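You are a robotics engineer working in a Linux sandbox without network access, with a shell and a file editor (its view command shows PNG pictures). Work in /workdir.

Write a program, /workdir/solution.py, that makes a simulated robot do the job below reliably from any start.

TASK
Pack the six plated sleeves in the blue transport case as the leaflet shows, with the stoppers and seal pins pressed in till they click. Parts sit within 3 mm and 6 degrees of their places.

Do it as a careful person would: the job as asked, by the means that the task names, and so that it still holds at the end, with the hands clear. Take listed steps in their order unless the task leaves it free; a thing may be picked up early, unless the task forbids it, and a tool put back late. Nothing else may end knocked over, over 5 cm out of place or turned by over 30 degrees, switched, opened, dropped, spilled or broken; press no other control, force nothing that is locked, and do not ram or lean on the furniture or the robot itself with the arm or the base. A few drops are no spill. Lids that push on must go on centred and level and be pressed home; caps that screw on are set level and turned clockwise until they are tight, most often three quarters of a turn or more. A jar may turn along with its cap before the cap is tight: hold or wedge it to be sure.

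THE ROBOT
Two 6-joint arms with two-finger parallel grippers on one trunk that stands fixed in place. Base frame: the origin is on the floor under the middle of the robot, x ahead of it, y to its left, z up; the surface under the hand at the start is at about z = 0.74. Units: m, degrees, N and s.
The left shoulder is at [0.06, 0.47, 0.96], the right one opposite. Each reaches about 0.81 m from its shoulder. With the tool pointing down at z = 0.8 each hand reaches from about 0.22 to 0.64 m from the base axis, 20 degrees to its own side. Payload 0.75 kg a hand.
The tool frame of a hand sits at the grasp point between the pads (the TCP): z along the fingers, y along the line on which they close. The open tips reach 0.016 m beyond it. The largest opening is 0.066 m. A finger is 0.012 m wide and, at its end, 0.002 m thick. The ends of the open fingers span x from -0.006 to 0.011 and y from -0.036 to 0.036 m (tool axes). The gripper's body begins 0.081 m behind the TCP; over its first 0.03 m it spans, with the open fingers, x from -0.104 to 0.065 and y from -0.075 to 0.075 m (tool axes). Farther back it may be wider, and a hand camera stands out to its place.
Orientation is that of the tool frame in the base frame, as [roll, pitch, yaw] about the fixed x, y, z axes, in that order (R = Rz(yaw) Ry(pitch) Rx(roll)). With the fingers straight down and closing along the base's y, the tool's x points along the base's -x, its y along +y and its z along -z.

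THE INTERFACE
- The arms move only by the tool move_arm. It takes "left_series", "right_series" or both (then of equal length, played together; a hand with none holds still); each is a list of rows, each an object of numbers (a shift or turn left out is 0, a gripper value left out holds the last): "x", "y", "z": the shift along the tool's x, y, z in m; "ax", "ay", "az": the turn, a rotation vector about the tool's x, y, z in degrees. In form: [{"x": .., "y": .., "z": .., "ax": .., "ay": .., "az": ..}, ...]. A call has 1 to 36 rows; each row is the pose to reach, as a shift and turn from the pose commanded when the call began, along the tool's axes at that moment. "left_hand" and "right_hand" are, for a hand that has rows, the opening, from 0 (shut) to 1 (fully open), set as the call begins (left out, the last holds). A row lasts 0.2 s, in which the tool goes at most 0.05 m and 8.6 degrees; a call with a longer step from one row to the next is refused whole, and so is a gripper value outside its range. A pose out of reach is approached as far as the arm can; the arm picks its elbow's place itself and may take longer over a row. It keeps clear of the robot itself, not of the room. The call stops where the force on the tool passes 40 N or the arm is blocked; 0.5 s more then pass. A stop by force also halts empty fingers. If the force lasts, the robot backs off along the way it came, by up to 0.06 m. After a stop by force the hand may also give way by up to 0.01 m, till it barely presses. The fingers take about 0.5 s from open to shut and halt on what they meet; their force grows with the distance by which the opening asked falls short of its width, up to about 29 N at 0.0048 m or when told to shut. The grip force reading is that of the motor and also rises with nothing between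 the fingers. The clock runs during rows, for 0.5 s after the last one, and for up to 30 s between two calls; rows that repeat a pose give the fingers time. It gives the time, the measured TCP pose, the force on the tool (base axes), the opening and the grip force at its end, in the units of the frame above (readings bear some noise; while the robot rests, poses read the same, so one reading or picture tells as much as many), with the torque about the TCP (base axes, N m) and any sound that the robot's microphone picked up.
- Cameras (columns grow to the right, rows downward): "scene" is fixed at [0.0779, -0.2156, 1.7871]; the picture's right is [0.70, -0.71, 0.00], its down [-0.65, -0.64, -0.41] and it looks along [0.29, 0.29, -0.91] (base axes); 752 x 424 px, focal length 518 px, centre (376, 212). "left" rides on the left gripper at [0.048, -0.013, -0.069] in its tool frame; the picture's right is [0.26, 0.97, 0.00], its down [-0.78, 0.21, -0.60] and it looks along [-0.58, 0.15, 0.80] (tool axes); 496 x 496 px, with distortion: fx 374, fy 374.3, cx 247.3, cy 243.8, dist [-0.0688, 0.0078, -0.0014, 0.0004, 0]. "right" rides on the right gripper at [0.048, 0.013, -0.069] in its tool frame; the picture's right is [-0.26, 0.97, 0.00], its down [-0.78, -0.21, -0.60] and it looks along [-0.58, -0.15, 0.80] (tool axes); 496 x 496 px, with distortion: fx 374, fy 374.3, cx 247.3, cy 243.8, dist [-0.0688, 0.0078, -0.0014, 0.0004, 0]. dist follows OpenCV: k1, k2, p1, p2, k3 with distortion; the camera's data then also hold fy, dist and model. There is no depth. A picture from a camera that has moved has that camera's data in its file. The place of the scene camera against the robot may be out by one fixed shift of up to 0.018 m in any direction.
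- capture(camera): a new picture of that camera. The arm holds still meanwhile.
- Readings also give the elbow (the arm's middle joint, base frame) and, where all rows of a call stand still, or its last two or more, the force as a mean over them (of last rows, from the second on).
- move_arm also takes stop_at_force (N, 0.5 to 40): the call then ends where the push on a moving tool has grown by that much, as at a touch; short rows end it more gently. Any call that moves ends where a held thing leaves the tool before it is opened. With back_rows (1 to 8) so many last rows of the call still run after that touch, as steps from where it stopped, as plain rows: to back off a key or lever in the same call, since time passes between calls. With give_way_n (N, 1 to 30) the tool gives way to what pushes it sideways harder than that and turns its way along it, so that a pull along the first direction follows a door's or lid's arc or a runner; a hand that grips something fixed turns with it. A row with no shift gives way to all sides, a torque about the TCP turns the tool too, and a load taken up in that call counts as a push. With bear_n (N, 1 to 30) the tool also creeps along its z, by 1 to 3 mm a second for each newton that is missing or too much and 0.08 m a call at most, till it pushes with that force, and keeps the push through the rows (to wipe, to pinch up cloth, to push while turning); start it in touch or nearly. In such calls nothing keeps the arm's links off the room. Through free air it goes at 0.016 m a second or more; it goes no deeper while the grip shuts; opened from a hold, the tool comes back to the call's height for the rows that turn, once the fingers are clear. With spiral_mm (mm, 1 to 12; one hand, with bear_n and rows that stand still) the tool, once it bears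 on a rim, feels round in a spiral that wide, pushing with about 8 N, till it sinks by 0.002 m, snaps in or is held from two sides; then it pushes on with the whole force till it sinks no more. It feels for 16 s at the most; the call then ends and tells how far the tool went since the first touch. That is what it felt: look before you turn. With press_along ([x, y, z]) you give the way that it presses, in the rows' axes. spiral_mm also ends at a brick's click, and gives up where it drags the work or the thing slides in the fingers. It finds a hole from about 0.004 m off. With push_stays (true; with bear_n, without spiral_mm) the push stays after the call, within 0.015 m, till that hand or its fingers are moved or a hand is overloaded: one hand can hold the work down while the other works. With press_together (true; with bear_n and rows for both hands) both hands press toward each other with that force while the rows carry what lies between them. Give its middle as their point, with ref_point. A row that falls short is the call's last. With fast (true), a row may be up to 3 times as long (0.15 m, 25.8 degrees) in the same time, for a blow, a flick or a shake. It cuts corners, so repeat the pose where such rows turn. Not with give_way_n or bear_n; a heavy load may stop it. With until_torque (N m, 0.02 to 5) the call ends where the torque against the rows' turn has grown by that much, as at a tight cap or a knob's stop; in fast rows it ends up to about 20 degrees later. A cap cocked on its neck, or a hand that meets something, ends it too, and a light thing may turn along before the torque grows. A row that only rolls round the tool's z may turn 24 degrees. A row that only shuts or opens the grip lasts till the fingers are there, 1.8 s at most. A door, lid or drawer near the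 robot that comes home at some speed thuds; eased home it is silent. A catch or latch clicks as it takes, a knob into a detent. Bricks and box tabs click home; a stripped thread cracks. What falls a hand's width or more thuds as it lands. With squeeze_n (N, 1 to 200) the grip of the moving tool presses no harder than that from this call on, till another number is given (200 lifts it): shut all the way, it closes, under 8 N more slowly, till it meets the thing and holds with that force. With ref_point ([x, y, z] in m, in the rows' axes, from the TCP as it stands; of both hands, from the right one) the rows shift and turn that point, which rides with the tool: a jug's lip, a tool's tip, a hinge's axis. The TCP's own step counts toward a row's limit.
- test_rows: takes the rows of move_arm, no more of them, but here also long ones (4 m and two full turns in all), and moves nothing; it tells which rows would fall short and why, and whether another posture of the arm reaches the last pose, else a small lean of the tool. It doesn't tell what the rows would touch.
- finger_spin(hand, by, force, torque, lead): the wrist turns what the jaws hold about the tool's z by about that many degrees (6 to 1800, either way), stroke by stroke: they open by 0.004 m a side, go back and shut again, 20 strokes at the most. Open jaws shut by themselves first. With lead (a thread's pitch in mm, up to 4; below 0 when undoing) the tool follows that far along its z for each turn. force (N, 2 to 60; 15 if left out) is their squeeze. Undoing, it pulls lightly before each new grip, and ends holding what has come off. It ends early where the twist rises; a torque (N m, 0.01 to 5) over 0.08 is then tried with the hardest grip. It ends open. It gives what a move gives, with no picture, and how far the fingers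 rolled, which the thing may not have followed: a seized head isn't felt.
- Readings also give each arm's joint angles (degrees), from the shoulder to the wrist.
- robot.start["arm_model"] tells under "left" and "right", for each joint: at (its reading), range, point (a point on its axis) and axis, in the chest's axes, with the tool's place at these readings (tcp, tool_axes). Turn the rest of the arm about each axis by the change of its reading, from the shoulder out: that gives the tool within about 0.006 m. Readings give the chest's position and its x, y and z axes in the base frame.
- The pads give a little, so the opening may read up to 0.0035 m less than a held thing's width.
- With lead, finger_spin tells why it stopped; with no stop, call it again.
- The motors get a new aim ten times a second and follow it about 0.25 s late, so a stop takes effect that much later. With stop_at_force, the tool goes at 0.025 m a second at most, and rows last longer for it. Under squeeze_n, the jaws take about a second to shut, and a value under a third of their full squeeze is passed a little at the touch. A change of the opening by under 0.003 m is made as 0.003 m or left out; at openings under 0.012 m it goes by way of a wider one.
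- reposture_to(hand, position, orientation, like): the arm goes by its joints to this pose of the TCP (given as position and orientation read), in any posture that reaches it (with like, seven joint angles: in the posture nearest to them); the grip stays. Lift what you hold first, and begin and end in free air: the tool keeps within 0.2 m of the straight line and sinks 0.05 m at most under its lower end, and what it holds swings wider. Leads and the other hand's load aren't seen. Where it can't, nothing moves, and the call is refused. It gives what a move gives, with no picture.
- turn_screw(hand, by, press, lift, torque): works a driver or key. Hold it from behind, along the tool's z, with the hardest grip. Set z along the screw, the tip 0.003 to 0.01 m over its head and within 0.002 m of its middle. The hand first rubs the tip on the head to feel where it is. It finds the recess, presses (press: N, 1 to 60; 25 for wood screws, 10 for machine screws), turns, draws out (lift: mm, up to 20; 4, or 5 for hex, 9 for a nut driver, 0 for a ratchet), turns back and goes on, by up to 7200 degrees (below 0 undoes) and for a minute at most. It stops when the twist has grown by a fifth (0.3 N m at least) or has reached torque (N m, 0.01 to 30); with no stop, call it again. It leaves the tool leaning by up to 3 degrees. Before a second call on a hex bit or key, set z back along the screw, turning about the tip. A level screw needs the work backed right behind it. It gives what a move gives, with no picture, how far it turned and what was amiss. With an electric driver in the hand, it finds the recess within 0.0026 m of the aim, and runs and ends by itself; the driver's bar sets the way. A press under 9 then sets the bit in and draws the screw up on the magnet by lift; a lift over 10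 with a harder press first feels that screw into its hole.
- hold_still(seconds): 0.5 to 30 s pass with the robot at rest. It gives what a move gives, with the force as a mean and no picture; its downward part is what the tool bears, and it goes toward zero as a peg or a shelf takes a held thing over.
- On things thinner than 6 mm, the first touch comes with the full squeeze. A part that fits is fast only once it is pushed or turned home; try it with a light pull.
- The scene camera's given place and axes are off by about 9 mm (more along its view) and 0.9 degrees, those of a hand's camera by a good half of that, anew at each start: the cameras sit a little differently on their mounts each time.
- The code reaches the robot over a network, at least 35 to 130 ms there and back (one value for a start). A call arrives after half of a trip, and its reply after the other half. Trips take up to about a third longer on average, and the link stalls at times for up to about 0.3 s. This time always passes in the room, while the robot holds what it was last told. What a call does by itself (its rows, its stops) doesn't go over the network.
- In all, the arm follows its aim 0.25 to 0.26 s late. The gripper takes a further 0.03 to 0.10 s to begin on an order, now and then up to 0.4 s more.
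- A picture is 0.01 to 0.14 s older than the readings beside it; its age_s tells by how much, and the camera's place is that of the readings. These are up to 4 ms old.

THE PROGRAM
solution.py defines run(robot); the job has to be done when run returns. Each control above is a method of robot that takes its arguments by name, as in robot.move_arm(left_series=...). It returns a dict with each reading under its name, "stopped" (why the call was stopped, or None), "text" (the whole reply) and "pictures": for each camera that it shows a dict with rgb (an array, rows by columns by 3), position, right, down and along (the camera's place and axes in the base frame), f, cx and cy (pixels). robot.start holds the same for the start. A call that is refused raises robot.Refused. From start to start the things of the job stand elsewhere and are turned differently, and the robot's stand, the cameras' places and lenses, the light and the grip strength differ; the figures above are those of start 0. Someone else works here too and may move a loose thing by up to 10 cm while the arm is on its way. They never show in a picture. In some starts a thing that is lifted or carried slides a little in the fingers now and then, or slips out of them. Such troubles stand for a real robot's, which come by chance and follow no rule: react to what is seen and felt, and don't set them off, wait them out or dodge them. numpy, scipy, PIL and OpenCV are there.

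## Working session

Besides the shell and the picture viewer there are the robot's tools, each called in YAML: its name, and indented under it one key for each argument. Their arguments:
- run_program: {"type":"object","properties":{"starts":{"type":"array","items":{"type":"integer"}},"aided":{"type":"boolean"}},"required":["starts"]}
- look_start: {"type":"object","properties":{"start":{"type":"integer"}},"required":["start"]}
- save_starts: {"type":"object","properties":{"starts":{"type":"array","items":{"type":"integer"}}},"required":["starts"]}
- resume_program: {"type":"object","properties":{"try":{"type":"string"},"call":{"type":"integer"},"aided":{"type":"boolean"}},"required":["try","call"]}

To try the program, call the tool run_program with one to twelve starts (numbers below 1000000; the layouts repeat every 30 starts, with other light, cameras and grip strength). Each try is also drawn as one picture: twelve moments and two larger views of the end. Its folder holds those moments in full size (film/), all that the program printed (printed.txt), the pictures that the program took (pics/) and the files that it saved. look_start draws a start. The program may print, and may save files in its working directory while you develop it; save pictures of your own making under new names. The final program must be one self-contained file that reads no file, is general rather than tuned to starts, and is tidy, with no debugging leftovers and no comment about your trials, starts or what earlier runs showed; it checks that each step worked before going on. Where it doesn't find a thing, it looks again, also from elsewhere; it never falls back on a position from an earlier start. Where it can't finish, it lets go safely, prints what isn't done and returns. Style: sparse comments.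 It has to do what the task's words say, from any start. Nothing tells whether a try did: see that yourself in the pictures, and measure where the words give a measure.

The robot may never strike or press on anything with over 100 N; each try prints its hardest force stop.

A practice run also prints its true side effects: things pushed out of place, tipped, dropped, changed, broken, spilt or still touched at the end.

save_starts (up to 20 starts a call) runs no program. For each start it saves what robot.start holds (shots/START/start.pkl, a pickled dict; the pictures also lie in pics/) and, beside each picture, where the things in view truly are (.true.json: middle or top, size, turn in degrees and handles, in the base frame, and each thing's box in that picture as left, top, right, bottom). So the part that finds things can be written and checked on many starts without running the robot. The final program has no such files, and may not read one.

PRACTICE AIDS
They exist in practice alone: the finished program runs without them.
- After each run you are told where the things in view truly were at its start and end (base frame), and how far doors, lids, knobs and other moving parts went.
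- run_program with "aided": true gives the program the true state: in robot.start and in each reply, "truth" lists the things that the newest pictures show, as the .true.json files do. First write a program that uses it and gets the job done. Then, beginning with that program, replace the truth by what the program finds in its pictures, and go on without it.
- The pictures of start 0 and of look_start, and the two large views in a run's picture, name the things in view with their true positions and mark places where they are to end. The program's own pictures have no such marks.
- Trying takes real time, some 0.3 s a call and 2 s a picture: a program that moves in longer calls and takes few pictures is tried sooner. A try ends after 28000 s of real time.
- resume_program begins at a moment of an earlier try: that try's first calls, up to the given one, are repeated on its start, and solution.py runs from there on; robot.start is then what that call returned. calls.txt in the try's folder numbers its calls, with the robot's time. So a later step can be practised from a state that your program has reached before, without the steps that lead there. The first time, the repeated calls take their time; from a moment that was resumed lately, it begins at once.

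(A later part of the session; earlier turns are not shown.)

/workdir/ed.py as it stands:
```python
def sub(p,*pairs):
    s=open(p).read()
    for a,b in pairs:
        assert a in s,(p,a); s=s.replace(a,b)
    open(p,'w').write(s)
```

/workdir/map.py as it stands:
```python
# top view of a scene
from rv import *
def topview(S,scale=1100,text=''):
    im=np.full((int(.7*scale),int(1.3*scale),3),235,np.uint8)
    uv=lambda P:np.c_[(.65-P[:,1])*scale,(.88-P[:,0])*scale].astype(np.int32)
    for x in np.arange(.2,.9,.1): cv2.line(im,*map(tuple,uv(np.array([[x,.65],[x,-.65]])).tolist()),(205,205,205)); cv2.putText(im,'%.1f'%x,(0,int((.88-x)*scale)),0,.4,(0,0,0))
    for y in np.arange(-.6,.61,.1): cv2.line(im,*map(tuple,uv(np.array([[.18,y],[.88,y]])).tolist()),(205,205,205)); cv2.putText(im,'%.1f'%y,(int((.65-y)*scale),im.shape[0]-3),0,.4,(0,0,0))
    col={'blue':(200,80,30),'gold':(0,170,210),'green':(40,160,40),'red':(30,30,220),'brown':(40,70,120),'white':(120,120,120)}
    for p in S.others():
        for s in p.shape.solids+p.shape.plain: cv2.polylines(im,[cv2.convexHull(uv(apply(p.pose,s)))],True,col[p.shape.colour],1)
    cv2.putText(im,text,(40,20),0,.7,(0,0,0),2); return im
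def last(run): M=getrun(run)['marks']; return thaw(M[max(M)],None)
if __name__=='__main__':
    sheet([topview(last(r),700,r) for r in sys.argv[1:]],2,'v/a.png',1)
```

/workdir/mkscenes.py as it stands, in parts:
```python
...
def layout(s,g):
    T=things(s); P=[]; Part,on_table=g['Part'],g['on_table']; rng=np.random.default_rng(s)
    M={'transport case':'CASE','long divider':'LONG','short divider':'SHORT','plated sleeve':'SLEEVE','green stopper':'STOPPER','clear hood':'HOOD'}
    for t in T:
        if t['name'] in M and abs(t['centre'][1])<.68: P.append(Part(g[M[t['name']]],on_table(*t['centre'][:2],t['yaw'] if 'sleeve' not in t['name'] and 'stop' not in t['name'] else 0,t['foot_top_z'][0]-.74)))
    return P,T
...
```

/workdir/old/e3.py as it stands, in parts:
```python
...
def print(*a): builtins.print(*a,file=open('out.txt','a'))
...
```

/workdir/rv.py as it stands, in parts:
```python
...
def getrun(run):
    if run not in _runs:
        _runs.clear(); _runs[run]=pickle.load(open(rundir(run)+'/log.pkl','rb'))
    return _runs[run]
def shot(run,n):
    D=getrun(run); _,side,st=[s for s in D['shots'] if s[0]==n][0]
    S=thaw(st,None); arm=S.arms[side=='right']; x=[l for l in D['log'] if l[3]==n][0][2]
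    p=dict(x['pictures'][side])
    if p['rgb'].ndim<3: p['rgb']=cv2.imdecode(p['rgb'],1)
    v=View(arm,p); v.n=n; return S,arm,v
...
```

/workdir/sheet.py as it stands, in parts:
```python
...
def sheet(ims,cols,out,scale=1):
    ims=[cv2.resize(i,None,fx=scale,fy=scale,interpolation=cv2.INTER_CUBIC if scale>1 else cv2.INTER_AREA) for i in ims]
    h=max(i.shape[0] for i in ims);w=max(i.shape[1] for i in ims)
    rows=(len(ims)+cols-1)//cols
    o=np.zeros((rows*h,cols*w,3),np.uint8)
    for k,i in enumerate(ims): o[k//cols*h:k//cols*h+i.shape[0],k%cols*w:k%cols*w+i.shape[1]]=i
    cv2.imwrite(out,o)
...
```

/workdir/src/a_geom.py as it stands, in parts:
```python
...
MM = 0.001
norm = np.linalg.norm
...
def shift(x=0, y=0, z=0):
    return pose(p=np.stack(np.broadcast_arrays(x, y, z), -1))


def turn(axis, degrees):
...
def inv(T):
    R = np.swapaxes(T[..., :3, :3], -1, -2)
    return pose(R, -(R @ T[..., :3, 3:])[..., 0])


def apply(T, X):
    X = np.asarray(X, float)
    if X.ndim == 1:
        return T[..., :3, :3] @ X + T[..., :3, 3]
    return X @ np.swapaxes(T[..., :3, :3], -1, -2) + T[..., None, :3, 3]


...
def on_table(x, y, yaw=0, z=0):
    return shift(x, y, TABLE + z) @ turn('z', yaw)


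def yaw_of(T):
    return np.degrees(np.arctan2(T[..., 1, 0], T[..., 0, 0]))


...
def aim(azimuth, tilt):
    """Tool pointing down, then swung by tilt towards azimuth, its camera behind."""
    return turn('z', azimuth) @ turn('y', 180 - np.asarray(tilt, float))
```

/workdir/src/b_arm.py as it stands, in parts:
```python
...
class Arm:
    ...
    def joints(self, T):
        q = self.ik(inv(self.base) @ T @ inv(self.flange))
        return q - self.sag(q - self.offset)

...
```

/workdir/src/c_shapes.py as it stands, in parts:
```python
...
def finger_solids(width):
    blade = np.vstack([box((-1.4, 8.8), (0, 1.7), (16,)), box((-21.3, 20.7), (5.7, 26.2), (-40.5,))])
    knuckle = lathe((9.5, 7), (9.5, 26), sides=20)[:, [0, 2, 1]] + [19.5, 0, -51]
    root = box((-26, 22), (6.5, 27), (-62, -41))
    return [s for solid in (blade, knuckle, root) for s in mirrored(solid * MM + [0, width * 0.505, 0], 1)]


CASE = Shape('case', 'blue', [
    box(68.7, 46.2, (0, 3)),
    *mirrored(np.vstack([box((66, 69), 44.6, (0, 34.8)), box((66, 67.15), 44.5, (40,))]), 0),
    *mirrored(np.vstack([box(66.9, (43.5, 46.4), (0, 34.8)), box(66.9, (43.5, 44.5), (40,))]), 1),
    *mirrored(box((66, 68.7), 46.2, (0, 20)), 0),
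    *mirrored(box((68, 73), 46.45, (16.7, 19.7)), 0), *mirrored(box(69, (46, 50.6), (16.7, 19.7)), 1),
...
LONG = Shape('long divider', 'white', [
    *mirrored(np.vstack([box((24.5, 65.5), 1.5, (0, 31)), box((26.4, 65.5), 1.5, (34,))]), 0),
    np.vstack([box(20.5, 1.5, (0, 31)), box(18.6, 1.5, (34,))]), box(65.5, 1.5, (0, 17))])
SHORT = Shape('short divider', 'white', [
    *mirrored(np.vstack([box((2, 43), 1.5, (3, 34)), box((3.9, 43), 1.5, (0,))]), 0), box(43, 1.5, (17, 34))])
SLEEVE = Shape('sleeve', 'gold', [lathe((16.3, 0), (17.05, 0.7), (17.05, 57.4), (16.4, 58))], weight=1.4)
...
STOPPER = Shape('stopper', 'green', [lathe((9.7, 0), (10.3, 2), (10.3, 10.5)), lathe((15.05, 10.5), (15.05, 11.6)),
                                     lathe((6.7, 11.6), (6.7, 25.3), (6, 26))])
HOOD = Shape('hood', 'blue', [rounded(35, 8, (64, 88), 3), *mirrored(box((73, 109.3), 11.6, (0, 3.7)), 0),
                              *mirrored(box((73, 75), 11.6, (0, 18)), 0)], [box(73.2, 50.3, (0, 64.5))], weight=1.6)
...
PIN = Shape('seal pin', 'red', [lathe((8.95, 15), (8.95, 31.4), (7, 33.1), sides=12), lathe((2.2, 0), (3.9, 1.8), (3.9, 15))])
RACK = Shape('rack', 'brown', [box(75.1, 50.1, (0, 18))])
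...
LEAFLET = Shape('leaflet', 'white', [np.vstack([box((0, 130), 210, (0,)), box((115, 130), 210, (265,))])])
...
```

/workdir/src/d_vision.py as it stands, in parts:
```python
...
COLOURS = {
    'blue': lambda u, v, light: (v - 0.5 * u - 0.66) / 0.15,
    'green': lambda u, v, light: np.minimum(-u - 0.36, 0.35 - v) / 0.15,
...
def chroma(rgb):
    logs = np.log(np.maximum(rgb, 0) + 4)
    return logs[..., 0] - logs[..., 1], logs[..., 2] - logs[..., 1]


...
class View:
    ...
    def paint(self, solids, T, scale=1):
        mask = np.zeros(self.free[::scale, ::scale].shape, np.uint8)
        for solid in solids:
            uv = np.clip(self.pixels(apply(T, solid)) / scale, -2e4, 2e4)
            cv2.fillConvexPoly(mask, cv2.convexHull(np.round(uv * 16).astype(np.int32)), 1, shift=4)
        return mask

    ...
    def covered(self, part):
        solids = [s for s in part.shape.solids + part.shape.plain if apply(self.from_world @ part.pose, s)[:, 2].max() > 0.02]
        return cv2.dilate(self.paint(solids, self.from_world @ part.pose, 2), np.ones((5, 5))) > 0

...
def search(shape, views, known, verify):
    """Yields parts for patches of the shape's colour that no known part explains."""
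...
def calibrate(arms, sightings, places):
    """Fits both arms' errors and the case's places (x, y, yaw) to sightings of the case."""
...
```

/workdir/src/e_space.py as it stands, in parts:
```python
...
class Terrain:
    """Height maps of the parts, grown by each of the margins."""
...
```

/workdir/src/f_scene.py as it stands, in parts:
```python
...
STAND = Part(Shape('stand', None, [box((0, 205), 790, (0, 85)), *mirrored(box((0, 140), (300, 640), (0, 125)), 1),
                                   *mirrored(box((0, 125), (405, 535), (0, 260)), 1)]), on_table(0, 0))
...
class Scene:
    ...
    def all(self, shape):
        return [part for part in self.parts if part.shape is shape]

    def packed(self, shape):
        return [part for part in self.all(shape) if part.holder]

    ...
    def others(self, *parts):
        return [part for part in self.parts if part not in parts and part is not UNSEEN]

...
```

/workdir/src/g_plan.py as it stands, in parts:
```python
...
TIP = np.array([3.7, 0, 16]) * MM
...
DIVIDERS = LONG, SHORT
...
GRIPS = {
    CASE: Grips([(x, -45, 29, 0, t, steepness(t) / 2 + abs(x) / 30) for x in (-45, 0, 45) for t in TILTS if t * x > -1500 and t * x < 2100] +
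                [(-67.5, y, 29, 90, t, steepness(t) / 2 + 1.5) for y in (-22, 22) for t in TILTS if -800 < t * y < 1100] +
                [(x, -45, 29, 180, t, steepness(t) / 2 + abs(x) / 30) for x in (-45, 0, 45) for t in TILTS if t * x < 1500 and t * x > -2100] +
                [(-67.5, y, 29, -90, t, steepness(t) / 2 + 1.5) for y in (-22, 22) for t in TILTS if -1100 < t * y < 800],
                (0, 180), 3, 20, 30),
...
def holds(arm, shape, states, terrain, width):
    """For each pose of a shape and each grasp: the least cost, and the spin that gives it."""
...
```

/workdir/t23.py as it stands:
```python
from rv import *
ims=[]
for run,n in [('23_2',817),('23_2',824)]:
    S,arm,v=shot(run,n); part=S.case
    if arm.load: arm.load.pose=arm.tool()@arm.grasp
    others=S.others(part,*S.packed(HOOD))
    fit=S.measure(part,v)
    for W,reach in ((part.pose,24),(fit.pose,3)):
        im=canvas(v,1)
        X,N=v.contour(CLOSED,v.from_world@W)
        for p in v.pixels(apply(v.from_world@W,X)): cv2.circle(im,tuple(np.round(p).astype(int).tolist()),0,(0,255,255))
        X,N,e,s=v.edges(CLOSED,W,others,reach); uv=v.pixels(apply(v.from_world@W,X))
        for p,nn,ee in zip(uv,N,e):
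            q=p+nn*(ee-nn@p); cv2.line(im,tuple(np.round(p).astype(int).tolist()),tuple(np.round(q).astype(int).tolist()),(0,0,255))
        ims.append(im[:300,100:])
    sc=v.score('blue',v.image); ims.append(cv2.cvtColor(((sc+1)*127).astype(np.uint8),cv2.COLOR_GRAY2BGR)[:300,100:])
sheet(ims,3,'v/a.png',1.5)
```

View /workdir/v/a.png

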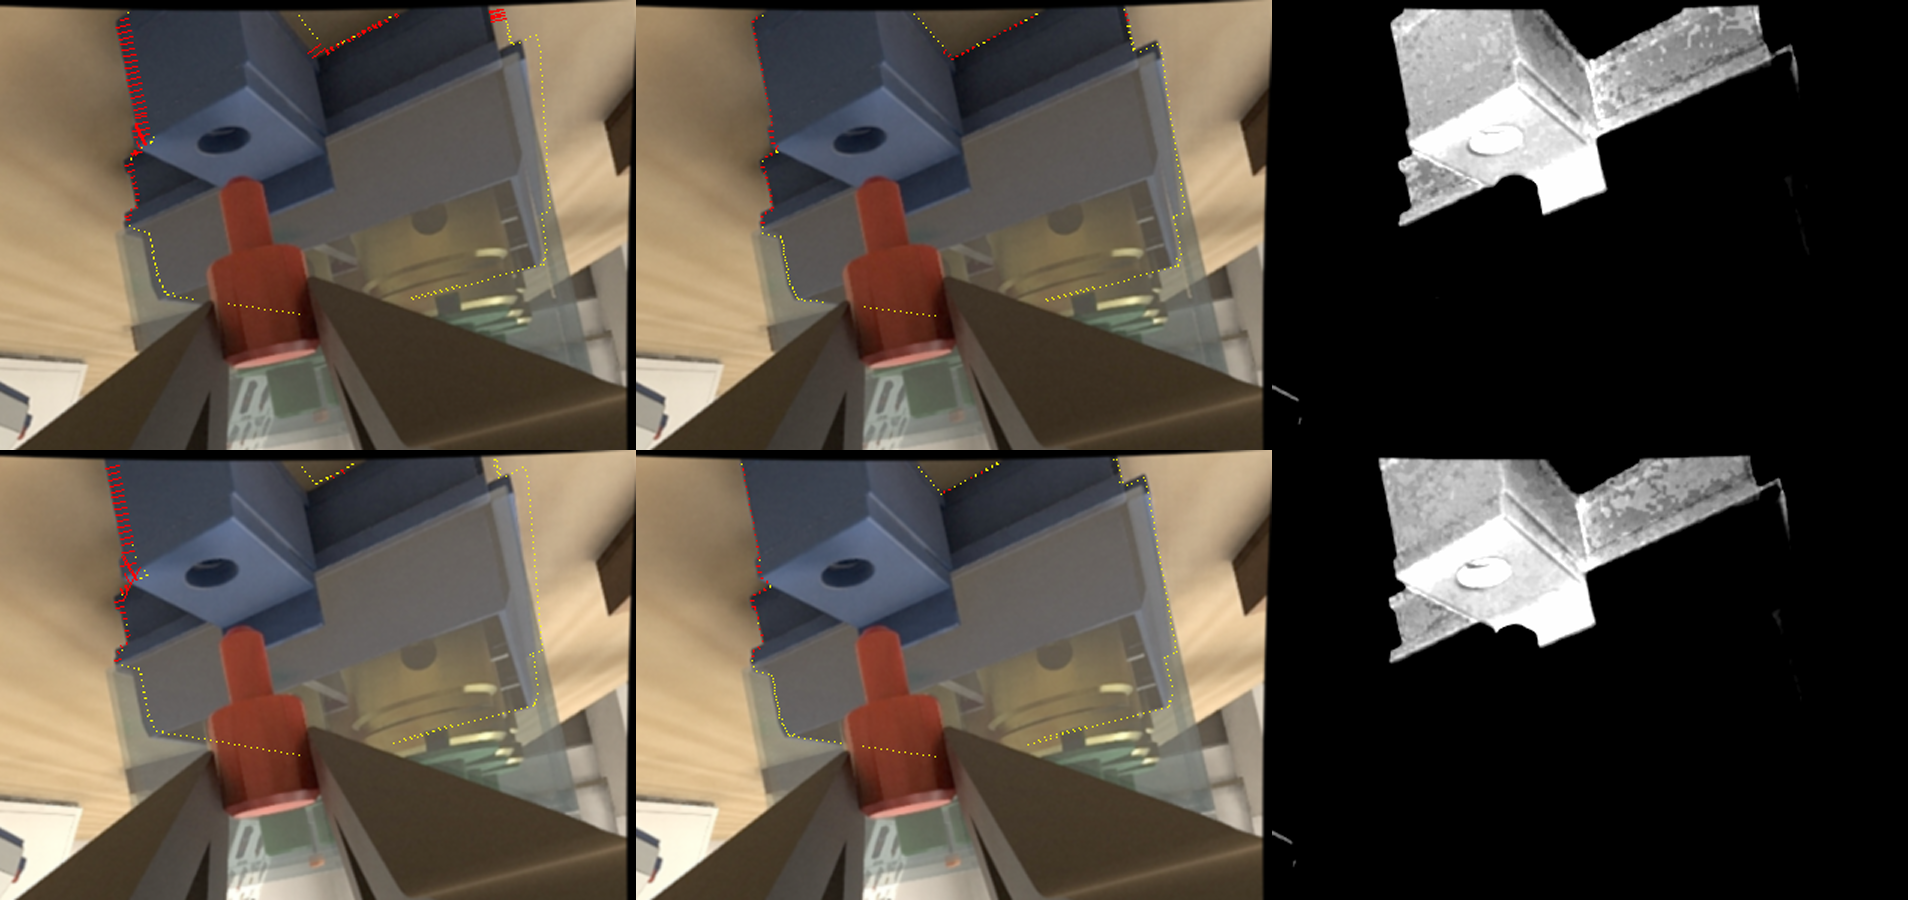

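```bash
cd /workdir && cat > t24.py <<'E'
from rv import *
# chroma of pixels inside the case / dividers / fingers by brightness, over several runs
import collections
for run in ['23_2','23_4','23_5','23_7','23_9','23_11','23_12']:
    D=getrun(run); ns=[s[0] for s in D['shots'] if s[2] is not None][::5]
    acc=collections.defaultdict(list)
    for n in ns:
        S,arm,v=shot(run,n); wood=np.median(arm.woods,0)
        u,vv=chroma(v.image); b=(vv-wood[1])-.5*(u-wood[0]); light=v.image[...,1]/wood[2]
        for shape in (CASE,LONG,SHORT):
            for p in S.all(shape):
                if shape is CASE and S.packed(HOOD) or apply(v.from_world,p.centre)[2]<.05 or p is arm.load: continue
                m=cv2.erode(v.paint(shape.solids,v.from_world@p.pose),np.ones((9,9)))*v.free>0
                for o in S.others(p):
                    if o.shape is not LEAFLET and apply(v.from_world,o.centre)[2]>0 and not(shape is not CASE and o.shape in(CASE,RACK,LONG,SHORT)): m&=~cv2.resize(v.covered(o).astype(np.uint8),m.shape[::-1]).astype(bool)
                if shape is not CASE and p.holder: continue
                acc['blue' if shape is CASE else 'white'].append(np.c_[light[m],b[m]][::7])
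        m=cv2.erode(v.paint(finger_solids(arm.width),inv(arm.mount)),np.ones((15,15)))>0
        acc['black'].append(np.c_[light[m],b[m]][::27])
    print(run,'wood',wood)
    for k,a in acc.items():
        a=np.vstack(a); print('  ',k,*['L%.2f:%s'%(lo,np.percentile(a[(a[:,0]>lo)&(a[:,0]<=hi),1],[3,50,97]).round(2)) for lo,hi in zip((0,.15,.25,.35,.5),(.15,.25,.35,.5,2)) if ((a[:,0]>lo)&(a[:,0]<=hi)).sum()>100])
E
python3 t24.py; python3 map.py 23_7 23_9 23_12 23_2
```

```text
23_2 wood [  0.2   -0.36 148.69]
   blue L0.00:[0.27 0.96 1.41] L0.15:[0.64 0.94 1.25] L0.25:[0.66 0.89 1.15] L0.35:[0.66 0.95 1.05] L0.50:[0.81 0.96 1.06]
   white L0.35:[-0.03  0.21  0.29] L0.50:[0.18 0.27 0.32]
   black L0.00:[-0.13  0.15  0.47] L0.15:[-0.05  0.21  0.32] L0.25:[-0.01  0.22  0.36] L0.35:[0.02 0.29 0.38] L0.50:[-0.04  0.31  0.38]
23_4 wood [  0.16  -0.31 142.96]
   blue L0.00:[0.35 1.06 1.36] L0.15:[0.74 1.07 1.21] L0.25:[0.75 0.93 1.08] L0.35:[0.75 0.96 1.04] L0.50:[0.74 0.92 0.99]
   black L0.00:[-0.02  0.15  0.36] L0.15:[0.   0.19 0.34] L0.25:[-0.02  0.2   0.36] L0.35:[0.02 0.28 0.38] L0.50:[-0.03  0.3   0.42]
   white L0.15:[-0.16 -0.1   0.09] L0.25:[-0.    0.14  0.25] L0.35:[0.17 0.21 0.27] L0.50:[0.18 0.24 0.3 ]
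23_5 wood [  0.18  -0.29 124.5 ]
   blue L0.00:[0.09 1.05 1.44] L0.15:[0.69 1.04 1.24] L0.25:[0.64 0.92 1.12] L0.35:[0.71 0.91 1.06] L0.50:[0.72 0.88 1.  ]
   white
   black L0.00:[-0.02  0.3   0.38] L0.15:[-0.04  0.18  0.32] L0.25:[-0.03  0.16  0.34] L0.35:[0.01 0.28 0.37] L0.50:[-0.03  0.31  0.47]
23_7 wood [  0.2   -0.33 122.98]
   blue L0.00:[0.24 0.79 1.22] L0.15:[0.74 0.92 1.14] L0.25:[0.7  0.9  1.07] L0.35:[0.7  0.94 1.  ] L0.50:[0.79 0.93 0.99]
   white L0.35:[-0.16 -0.03  0.27] L0.50:[-0.13  0.26  0.28]
   black L0.00:[-0.08  0.13  0.42] L0.15:[-0.05  0.2   0.32] L0.25:[-0.    0.17  0.33] L0.35:[0.02 0.28 0.38] L0.50:[-0.1   0.31  0.47]
23_9 wood [  0.19  -0.35 138.12]
   blue L0.00:[-0.03  0.71  1.22] L0.15:[0.75 0.88 1.1 ] L0.25:[0.7  0.96 1.09] L0.35:[0.71 0.95 1.05] L0.50:[0.82 0.92 0.99]
   white L0.50:[0.19 0.24 0.29]
   black L0.00:[-0.12  0.14  0.43] L0.15:[-0.04  0.18  0.31] L0.25:[-0.    0.17  0.34] L0.35:[0.02 0.28 0.37] L0.50:[-0.08  0.33  0.45]
23_11 wood [  0.18  -0.27 128.9 ]
   blue L0.00:[0.49 1.01 1.4 ] L0.15:[0.73 0.89 1.19] L0.25:[0.71 0.91 1.09] L0.35:[0.72 0.92 1.02] L0.50:[0.79 0.93 0.98]
   white L0.25:[-0.27 -0.2   0.15] L0.35:[-0.25 -0.08  0.22] L0.50:[0.05 0.26 0.3 ]
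   black L0.00:[-0.07  0.2   0.35] L0.15:[-0.03  0.23  0.34] L0.25:[-0.01  0.2   0.35] L0.35:[0.06 0.28 0.37] L0.50:[-0.03  0.29  0.38]
23_12 wood [  0.2   -0.38 121.02]
   white L0.15:[-0.24 -0.12  0.1 ] L0.25:[-0.2   0.15  0.2 ] L0.35:[-0.12  0.18  0.2 ] L0.50:[0.18 0.2  0.32]
   black L0.00:[-0.18  0.15  0.46] L0.15:[-0.03  0.22  0.32] L0.25:[0.   0.28 0.35] L0.35:[0.05 0.34 0.37] L0.50:[-0.04  0.3   0.38]
   blue L0.00:[0.11 0.77 1.2 ] L0.15:[0.35 0.94 1.14] L0.25:[0.79 0.92 1.06] L0.35:[0.82 0.97 1.06] L0.50:[0.76 0.92 1.  ]
```

View /workdir/v/a.png

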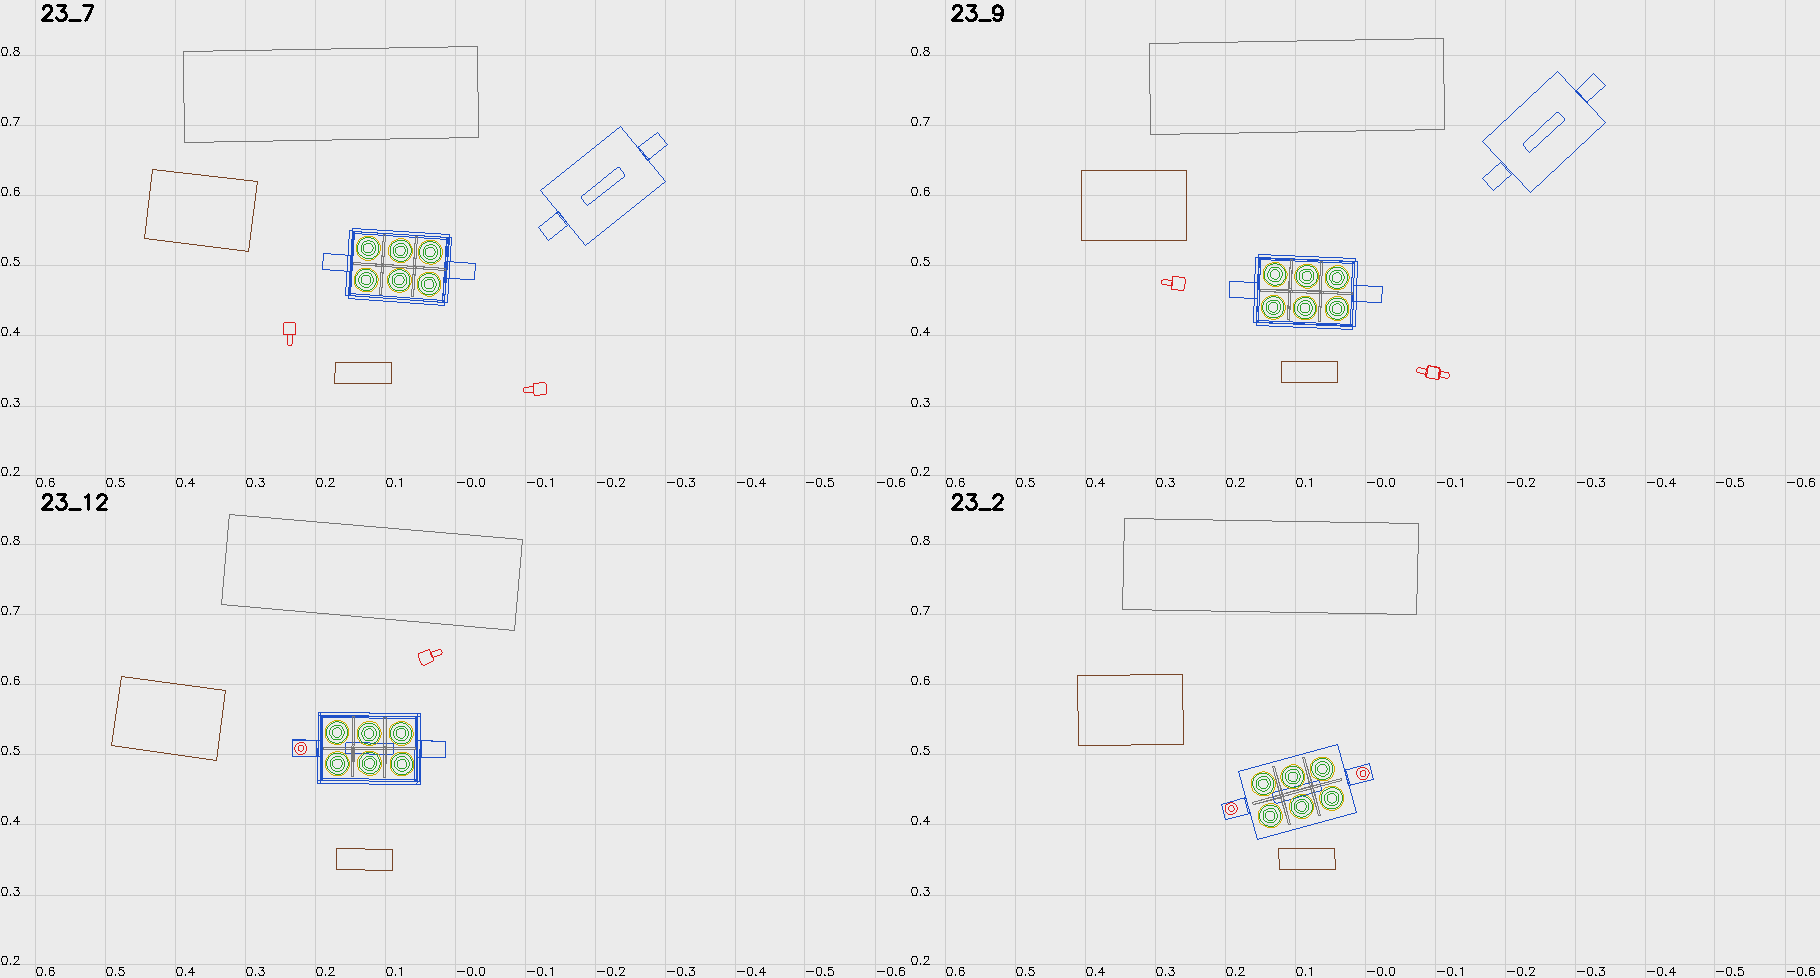

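```bash
cd /workdir && python3 - <<'E'
from ed import sub
sub('src/d_vision.py',("(v - 0.5 * u - 0.66) / 0.15","(v - 0.5 * u - np.clip(0.4 + 0.6 * light, 0.53, 0.66)) / 0.15"))
E
python3 t23.py; cat > t25.py <<'E'
from map import *
import rv,mkscenes
S=last('23_7'); arms=S.arms
for a in arms: a.calibrate(np.zeros(21))
print(arms[0].upper,arms[0].fore,arms[0].hand)
empty=Terrain([STAND])
for shape in (STOPPER,SLEEVE,PIN):
  for r in np.arange(.66,.79,.01):
    P=on_table(.06+r*np.cos(.6),-.47+r*np.sin(.6),np.degrees(.6)+180*(shape is PIN))@shape.rests[0]
    c=holds(arms[1],shape,[P],empty,GRIPS[shape].opening)[0][0]; print(shape.name,'%.2f'%r,'%.1f'%c.min(),int(np.isfinite(c).sum()),end=' | ')
  print()
ims=[]
for s in (6,10,23,28):
    P,T=mkscenes.layout(s,vars(rv))
    for p in P:
        if p.shape in DIVIDERS:
            out=[]
            for pull in (0,10,20,30,40):
                d=(arms[0].shoulder-p.centre)[:2]; d=d/norm(d)*pull*MM
                sk=np.arange(-30,31,5); c=p.centre
                st=shift(*d)@shift(*c)@turn('z',sk)@shift(*-c)@p.pose
                cost=(holds(arms[0],p.shape,st,empty,.018)[0]+GRIPS[p.shape].cost).min(1)
                out.append((pull,[(int(k),round(float(x),1)) for k,x in sorted(zip(sk,cost),key=lambda z:abs(z[0])) if x<99][:1]))
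            print(s,p.shape.name,p.centre,int(yaw_of(p.pose)),out)
for s in (6,10,16,19,26,28):
    P,T=mkscenes.layout(s,vars(rv)); S.parts=P; ims.append(topview(S,600,str(s)))
sheet(ims,2,'v/a.png',1)
E
python3 t25.py
```

```text
   measure 817 case 121 149 [ 1.5  0.5  0.6 -0.1  0.   0.7] sd [0.28 0.34 0.37]
   measure 824 case 87 124 [ 1.6  0.9  0.6 -0.1 -0.   0.6] sd [0.29 0.41 0.45]
0.30588438992534417 0.29995382978051804 0.1998181423194601
stopper 0.66 0.6 15 | stopper 0.67 0.8 13 | stopper 0.68 1.2 12 | stopper 0.69 1.5 11 | stopper 0.70 1.9 9 | stopper 0.71 2.6 7 | stopper 0.72 3.1 5 | stopper 0.73 inf 0 | stopper 0.74 inf 0 | stopper 0.75 inf 0 | stopper 0.76 inf 0 | stopper 0.77 inf 0 | stopper 0.78 inf 0 | 
sleeve 0.66 0.3 17 | sleeve 0.67 0.5 16 | sleeve 0.68 0.8 15 | sleeve 0.69 0.9 13 | sleeve 0.70 1.3 12 | sleeve 0.71 1.7 11 | sleeve 0.72 2.2 9 | sleeve 0.73 3.0 7 | sleeve 0.74 3.6 3 | sleeve 0.75 inf 0 | sleeve 0.76 inf 0 | sleeve 0.77 inf 0 | sleeve 0.78 inf 0 | 
seal pin 0.66 0.2 5 | seal pin 0.67 0.4 4 | seal pin 0.68 0.7 4 | seal pin 0.69 0.8 4 | seal pin 0.70 1.2 3 | seal pin 0.71 1.6 3 | seal pin 0.72 2.0 2 | seal pin 0.73 2.6 2 | seal pin 0.74 3.2 1 | seal pin 0.75 inf 0 | seal pin 0.76 inf 0 | seal pin 0.77 inf 0 | seal pin 0.78 inf 0 | 
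6 long divider [0.66 0.22 0.77] -95 [(0, [(15, 4.5)]), (10, [(10, 4.9)]), (20, [(5, 5.4)]), (30, [(0, 5.8)]), (40, [(0, 4.0)])]
6 short divider [0.59 0.23 0.77] -95 [(0, [(0, 1.5)]), (10, [(0, 1.1)]), (20, [(0, 0.8)]), (30, [(0, 0.6)]), (40, [(0, 0.4)])]
6 short divider [0.62 0.23 0.77] -95 [(0, [(0, 4.7)]), (10, [(0, 3.3)]), (20, [(0, 2.4)]), (30, [(0, 1.7)]), (40, [(0, 1.2)])]
10 long divider [0.69 0.31 0.77] -96 [(0, [(25, 4.7)]), (10, [(20, 5.2)]), (20, [(15, 5.8)]), (30, [(15, 4.3)]), (40, [(10, 4.5)])]
10 short divider [0.62 0.31 0.77] -96 [(0, [(0, 2.4)]), (10, [(0, 1.7)]), (20, [(0, 1.2)]), (30, [(0, 0.8)]), (40, [(0, 0.6)])]
10 short divider [0.66 0.31 0.77] -96 [(0, [(10, 5.1)]), (10, [(5, 5.1)]), (20, [(0, 4.5)]), (30, [(0, 3.0)]), (40, [(0, 2.0)])]
23 long divider [0.62 0.22 0.77] -101 [(0, [(5, 4.6)]), (10, [(0, 4.3)]), (20, [(0, 3.0)]), (30, [(0, 2.1)]), (40, [(0, 1.4)])]
23 short divider [0.55 0.24 0.77] -101 [(0, [(0, 0.5)]), (10, [(0, 0.4)]), (20, [(0, 0.3)]), (30, [(0, 0.3)]), (40, [(0, 0.3)])]
23 short divider [0.58 0.23 0.77] -101 [(0, [(0, 1.7)]), (10, [(0, 1.2)]), (20, [(0, 0.9)]), (30, [(0, 0.6)]), (40, [(0, 0.5)])]
28 long divider [0.61 0.05 0.77] -86 [(0, [(5, 4.9)]), (10, [(0, 5.4)]), (20, [(0, 4.4)]), (30, [(0, 3.6)]), (40, [(0, 3.0)])]
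28 short divider [0.54 0.05 0.77] -86 [(0, [(0, 1.9)]), (10, [(0, 1.6)]), (20, [(0, 1.3)]), (30, [(0, 1.0)]), (40, [(0, 0.8)])]
28 short divider [0.57 0.05 0.77] -86 [(0, [(0, 3.7)]), (10, [(0, 3.0)]), (20, [(0, 2.4)]), (30, [(0, 1.9)]), (40, [(0, 1.6)])]
```

View /workdir/v/a.png

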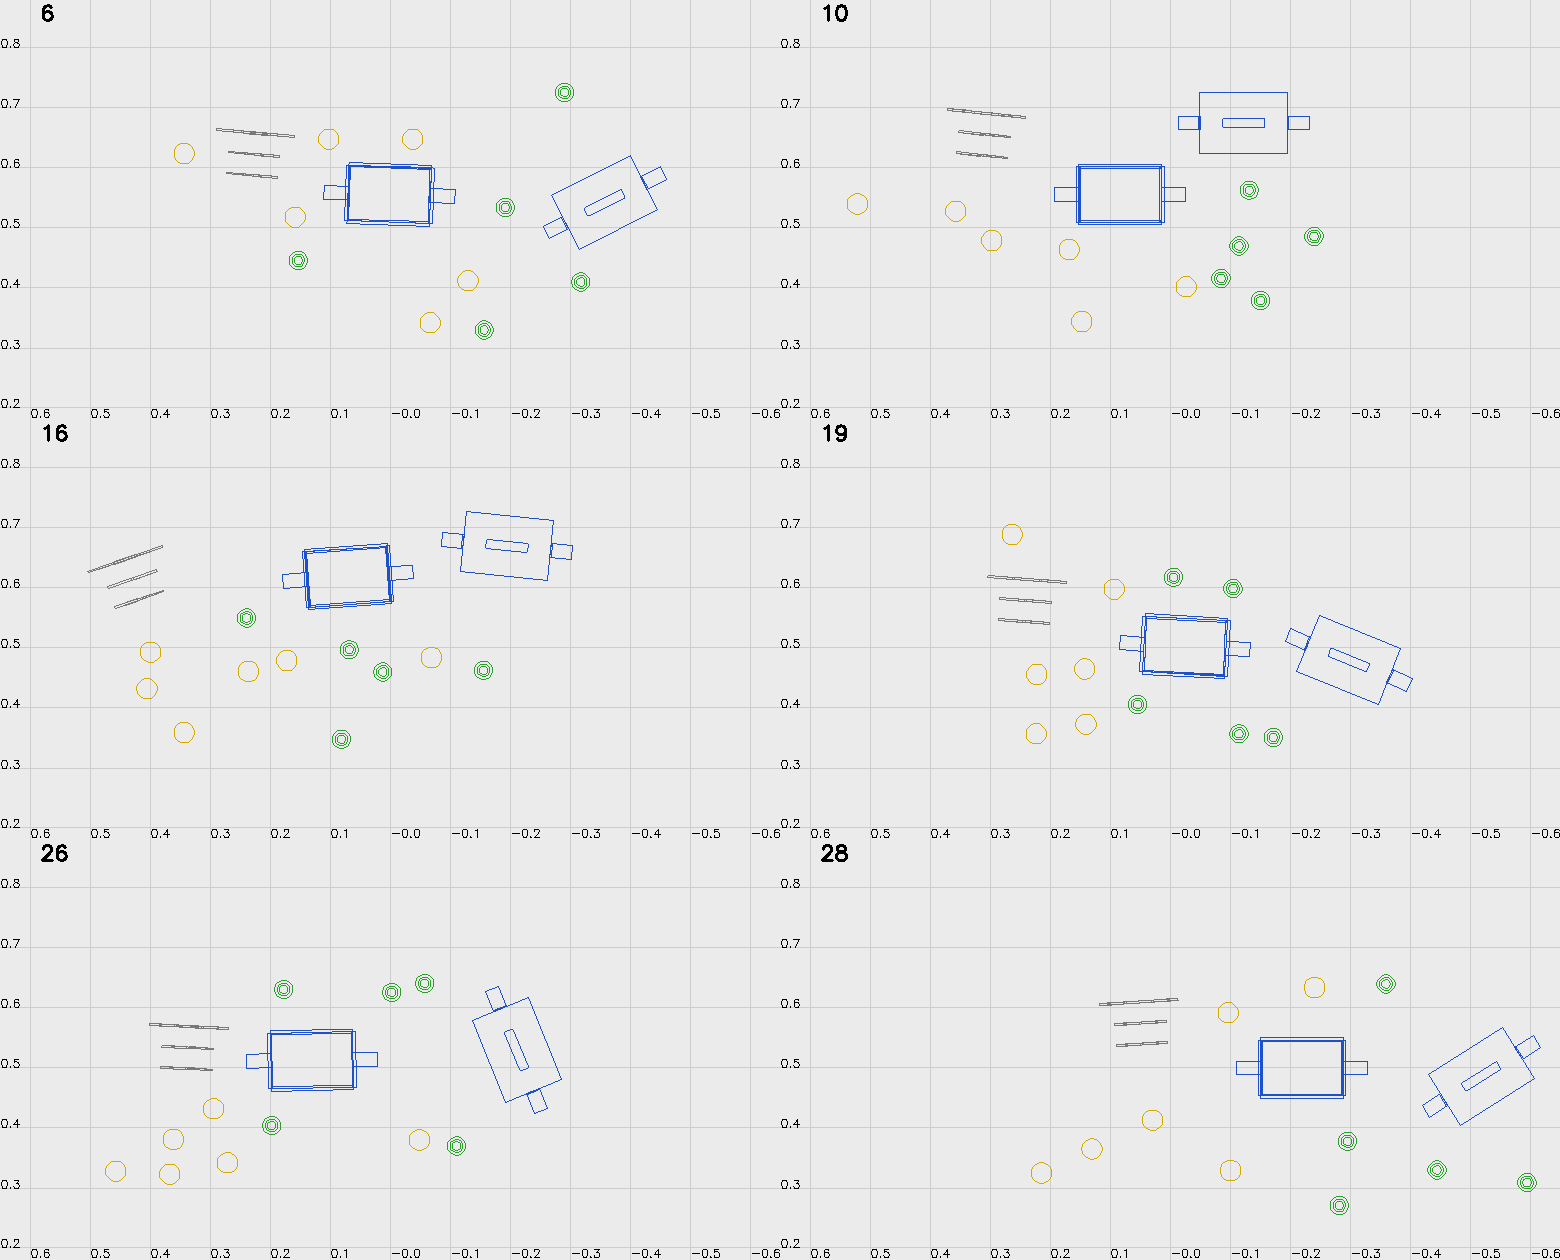

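```bash
cd /workdir && cat > t26.py <<'E'
from map import *
S=last('23_7'); arms=S.arms; a=arms[1]; a.calibrate(np.zeros(21))
st=getrun('23_7')['log'][0][2]; print(st['arm_model']['right']['range'],a.crank)
for r in (.72,.735,.745,.755):
    for t in (40,45,50,55,60,63):
        T=on_table(.06+r,-.47,0,.019)@aim(0,t)@shift(*-TIP); print(r,t,a.joints(T)[[1,2,4]],end=' | ')
    print()
import collections
for run in ['23_2','23_4','23_5','23_7','23_9','23_11','23_12']:
    q=np.array([l[2][s+'_joint angles'] for l in getrun(run)['log'] for s in('left','right') if s+'_joint angles' in l[2]]); print(run,q.min(0),q.max(0))
E
python3 t26.py; grep -h "reach" runs/02[0-3]*/out.txt | cut -c1-250 | sort | uniq | head
```

```text
[[-175.0, 175.0], [-104.0, 70.0], [0.0, 0.0], [2.0, 178.0], [-175.0, 175.0], [-105.0, 126.0], [-175.0, 175.0]] 11.237076822788755
0.72 40 [67.22 41.18 31.6 ] | 0.72 45 [64.34 49.68 20.98] | 0.72 50 [62.78 55.88 11.35] | 0.72 55 [62.12 60.55  2.33] | 0.72 60 [62.2  64.02  6.22] | 0.72 63 [62.55 65.6  11.15] | 
0.735 40 [74.25 26.81 38.94] | 0.735 45 [69.08 39.87 26.05] | 0.735 50 [66.64 47.74 15.62] | 0.735 55 [65.5  53.31  6.2 ] | 0.735 60 [65.25 57.33  2.58] | 0.735 63 [65.46 59.13  7.59] | 
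0.745 40 [81.91 11.24 46.86] | 0.745 45 [73.47 30.84 30.69] | 0.745 50 [69.8  41.15 19.05] | 0.745 55 [68.13 47.73  9.15] | 0.745 60 [67.57 52.3   0.13] | 0.745 63 [67.65 54.31  4.97] | 
0.755 40 [81.86 11.24 46.91] | 0.755 45 [83.1  11.24 40.66] | 0.755 50 [73.9  32.68 23.43] | 0.755 55 [71.25 41.16 12.59] | 0.755 60 [70.24 46.59  3.17] | 0.755 63 [70.14 48.92  2.06] | 
23_2 [ -18.4  -20.7    0.    21.3  -75.4   17.4 -166.1] [ 82.4  63.4   0.  137.5  88.5 100.1 163.9]
23_4 [ -10.2  -21.     0.    27.6  -78.4   16.5 -165.2] [ 72.   57.4   0.  134.1  77.  103.1 160.3]
23_5 [ -10.2  -20.3    0.    21.6  -68.5   17.6 -163.9] [ 74.9  61.7   0.  133.1  89.2 102.  165.2]
23_7 [ -10.   -19.9    0.    33.2  -85.    18.7 -167.2] [ 79.3  62.1   0.  145.7  83.9 105.7 162. ]
23_9 [ -11.3  -19.8    0.    22.6  -74.8   19.3 -166.4] [ 81.5  59.8   0.  147.1  59.6 111.6 167.6]
23_11 [ -10.   -21.     0.    21.3  -73.7   19.2 -170.4] [ 76.9  64.4   0.  126.3  80.6 107.9 170.1]
23_12 [ -10.1  -20.3    0.    21.   -75.2   15.7 -159.7] [ 80.   64.2   0.  145.2  87.7 101.5 166.7]
```

```bash
cd /workdir && ls runs | tr '\n' ' '; echo; grep -H -E "left the tool|thud|found|TROUBLE" runs/*/out.txt | cut -c1-170 | head -60; python3 - <<'E'
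import glob,re,numpy as np
for f in sorted(glob.glob('/workdir/runs/02*/out.txt')):
    for l in open(f):
        m=re.search(r'in hand (\d+) (\D+?) \[\(.*\)\] \[(.*)\] w',l)
        if m:
            x=np.array(m[3].split(),float)
            if abs(x[:3]).max()>2 or abs(x[3:]).max()>4: print(f.split('/')[-2],l.strip()[:150])
E
```

```text
002_start1 004_start7 005_start11 005_start23 005_start8 006_start11 007_start11 008_start11 009_start5 010_start5 011_start7 012_start7 013_start13 014_start0 015_start0 016_start0 017_start0 017_start5 018_start0 018_start8 019_start0 020_start0 020_start1 020_start2 020_start3 020_start4 020_start8 021_start0 021_start1 021_start2 021_start3 021_start4 021_start8 022_start4 023_start11 023_start12 023_start2 023_start4 023_start5 023_start7 023_start9 
runs/018_start0/out.txt:   [call 729] stopped in row 4 (right hand): the held thing left the tool; the commanded pose is now the measured one ['stops so far: 6, the harde
runs/020_start2/out.txt:TROUBLE 141 something lies under the case
runs/021_start0/out.txt:TROUBLE 210 the short divider does not slide in
runs/021_start0/out.txt:TROUBLE 502 the stopper does not enter its hole
runs/021_start0/out.txt:TROUBLE 512 the stopper does not enter its hole
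runs/021_start0/out.txt:TROUBLE 598 the stopper does not enter its hole
runs/021_start0/out.txt:TROUBLE 794 the seal pin does not enter its hole
runs/021_start0/out.txt:TROUBLE 804 the seal pin does not enter its hole
runs/021_start0/out.txt:TROUBLE 816 the seal pin does not enter its hole
runs/021_start0/out.txt:TROUBLE 824 the seal pin does not enter its hole
runs/021_start1/out.txt:TROUBLE 470 the stopper does not enter its hole
runs/021_start1/out.txt:TROUBLE 689 the stopper does not enter its hole
runs/021_start1/out.txt:TROUBLE 829 the seal pin does not enter its hole
runs/021_start1/out.txt:TROUBLE 897 the seal pin does not enter its hole
runs/021_start1/out.txt:TROUBLE 907 the seal pin does not enter its hole
runs/021_start1/out.txt:TROUBLE 919 the seal pin does not enter its hole
runs/021_start1/out.txt:TROUBLE 944 the seal pin does not enter its hole
runs/021_start1/out.txt:TROUBLE 958 the seal pin does not enter its hole
runs/021_start2/out.txt:TROUBLE 521 the stopper does not enter its hole
runs/021_start2/out.txt:TROUBLE 530 the stopper does not enter its hole
runs/021_start2/out.txt:TROUBLE 539 the stopper does not enter its hole
runs/021_start2/out.txt:TROUBLE 555 the stopper does not enter its hole
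runs/021_start2/out.txt:TROUBLE 781 the hood does not slide on
runs/021_start2/out.txt:TROUBLE 802 the hood does not slide on
runs/021_start2/out.txt:TROUBLE 818 the hood does not slide on
runs/021_start2/out.txt:TROUBLE 827 the hood does not slide on
runs/021_start3/out.txt:TROUBLE 161 the long divider does not slide in
runs/021_start3/out.txt:TROUBLE 572 the stopper does not enter its hole
runs/021_start3/out.txt:TROUBLE 580 the stopper does not enter its hole
runs/021_start3/out.txt:TROUBLE 588 the stopper does not enter its hole
runs/021_start3/out.txt:TROUBLE 601 the stopper does not enter its hole
runs/021_start3/out.txt:TROUBLE 615 the stopper does not enter its hole
runs/021_start3/out.txt:TROUBLE 624 the stopper does not enter its hole
runs/021_start3/out.txt:TROUBLE 634 the stopper does not enter its hole
runs/021_start4/out.txt:TROUBLE 585 the stopper does not enter its hole
runs/021_start4/out.txt:TROUBLE 594 the stopper does not enter its hole
runs/021_start4/out.txt:TROUBLE 602 the stopper does not enter its hole
runs/021_start4/out.txt:TROUBLE 611 the stopper does not enter its hole
runs/021_start4/out.txt:TROUBLE 625 the stopper does not enter its hole
runs/021_start4/out.txt:TROUBLE 632 the stopper does not enter its hole
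runs/021_start4/out.txt:TROUBLE 641 the stopper does not enter its hole
runs/021_start4/out.txt:TROUBLE 649 the stopper does not enter its hole
runs/021_start8/out.txt:TROUBLE 232 the short divider does not slide in
runs/021_start8/out.txt:TROUBLE 479 the stopper does not enter its hole
runs/021_start8/out.txt:TROUBLE 569 the stopper does not enter its hole
runs/021_start8/out.txt:TROUBLE 581 the stopper does not enter its hole
runs/021_start8/out.txt:TROUBLE 590 the stopper does not enter its hole
runs/021_start8/out.txt:TROUBLE 598 the stopper does not enter its hole
runs/021_start8/out.txt:TROUBLE 606 the stopper does not enter its hole
runs/021_start8/out.txt:TROUBLE 614 the stopper does not enter its hole
runs/023_start2/out.txt:TROUBLE 824 lost sight of the case
runs/023_start2/out.txt:   [call 855] None ['heard: thud, thud']
runs/023_start4/out.txt:TROUBLE 195 the long divider does not slide in
020_start2 in hand 121 case [(1, 49), (45, 49), (46, 50)] [ 0.6 -0.7  2.1  1.9  0.4 -0.9] w 0.0024
021_start0 in hand 690 stopper [(0, 10), (15, 15), (21, 23)] [-1.2 -0.  -2.4 -0.1 -3.7  0.3] w 0.0125
021_start0 in hand 784 seal pin [(22, 33), (24, 34), (31, 34)] [ 1.3 -0.1 -0.7  1.7  8.4 -0.2] w 0.0165
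021_start1 in hand 123 case [(3, 109), (110, 113), (110, 113)] [-0.2 -0.3 -0.   4.3 -0.5 -4.6] w 0.0036
021_start1 in hand 729 hood [(56, 109), (58, 110), (84, 110)] [-3.2 -2.4  4.3  3.  -7.2 -2.3] w 0.0155
021_start1 in hand 891 seal pin [(14, 34), (17, 35), (20, 31)] [ 1.   0.2  0.3  0.4 12.3 -1. ] w 0.0165
021_start1 in hand 910 seal pin [(14, 34), (16, 35), (20, 31)] [ 1.1  0.2  0.3  0.3 12.1 -1.4] w 0.0165
021_start1 in hand 922 seal pin [(16, 34), (19, 35), (21, 31)] [ 0.6  0.  -0.1  1.2  4.1 -1.4] w 0.0165
021_start1 in hand 947 seal pin [(15, 32), (15, 31), (20, 31)] [ 0.4  0.1  0.8  0.6  8.3 -2. ] w 0.0165
021_start1 in hand 961 seal pin [(15, 32), (15, 31), (20, 31)] [ 1.3  0.   1.1  1.1 17.9 -0.7] w 0.0165
021_start2 in hand 123 case [(1, 50), (45, 49), (43, 47)] [ 0.6 -0.7  2.1  2.1  0.5 -0.9] w 0.0024
023_start5 in hand 122 case [(59, 170), (177, 177), (176, 177)] [ 2.4  0.5  3.2 -0.4  4.7  0.5] w 0.0022
023_start9 in hand 619 stopper [(0, 7), (8, 8), (8, 8)] [-2.2  0.1 -1.7 -0.  -0.5  0. ] w 0.0125
```

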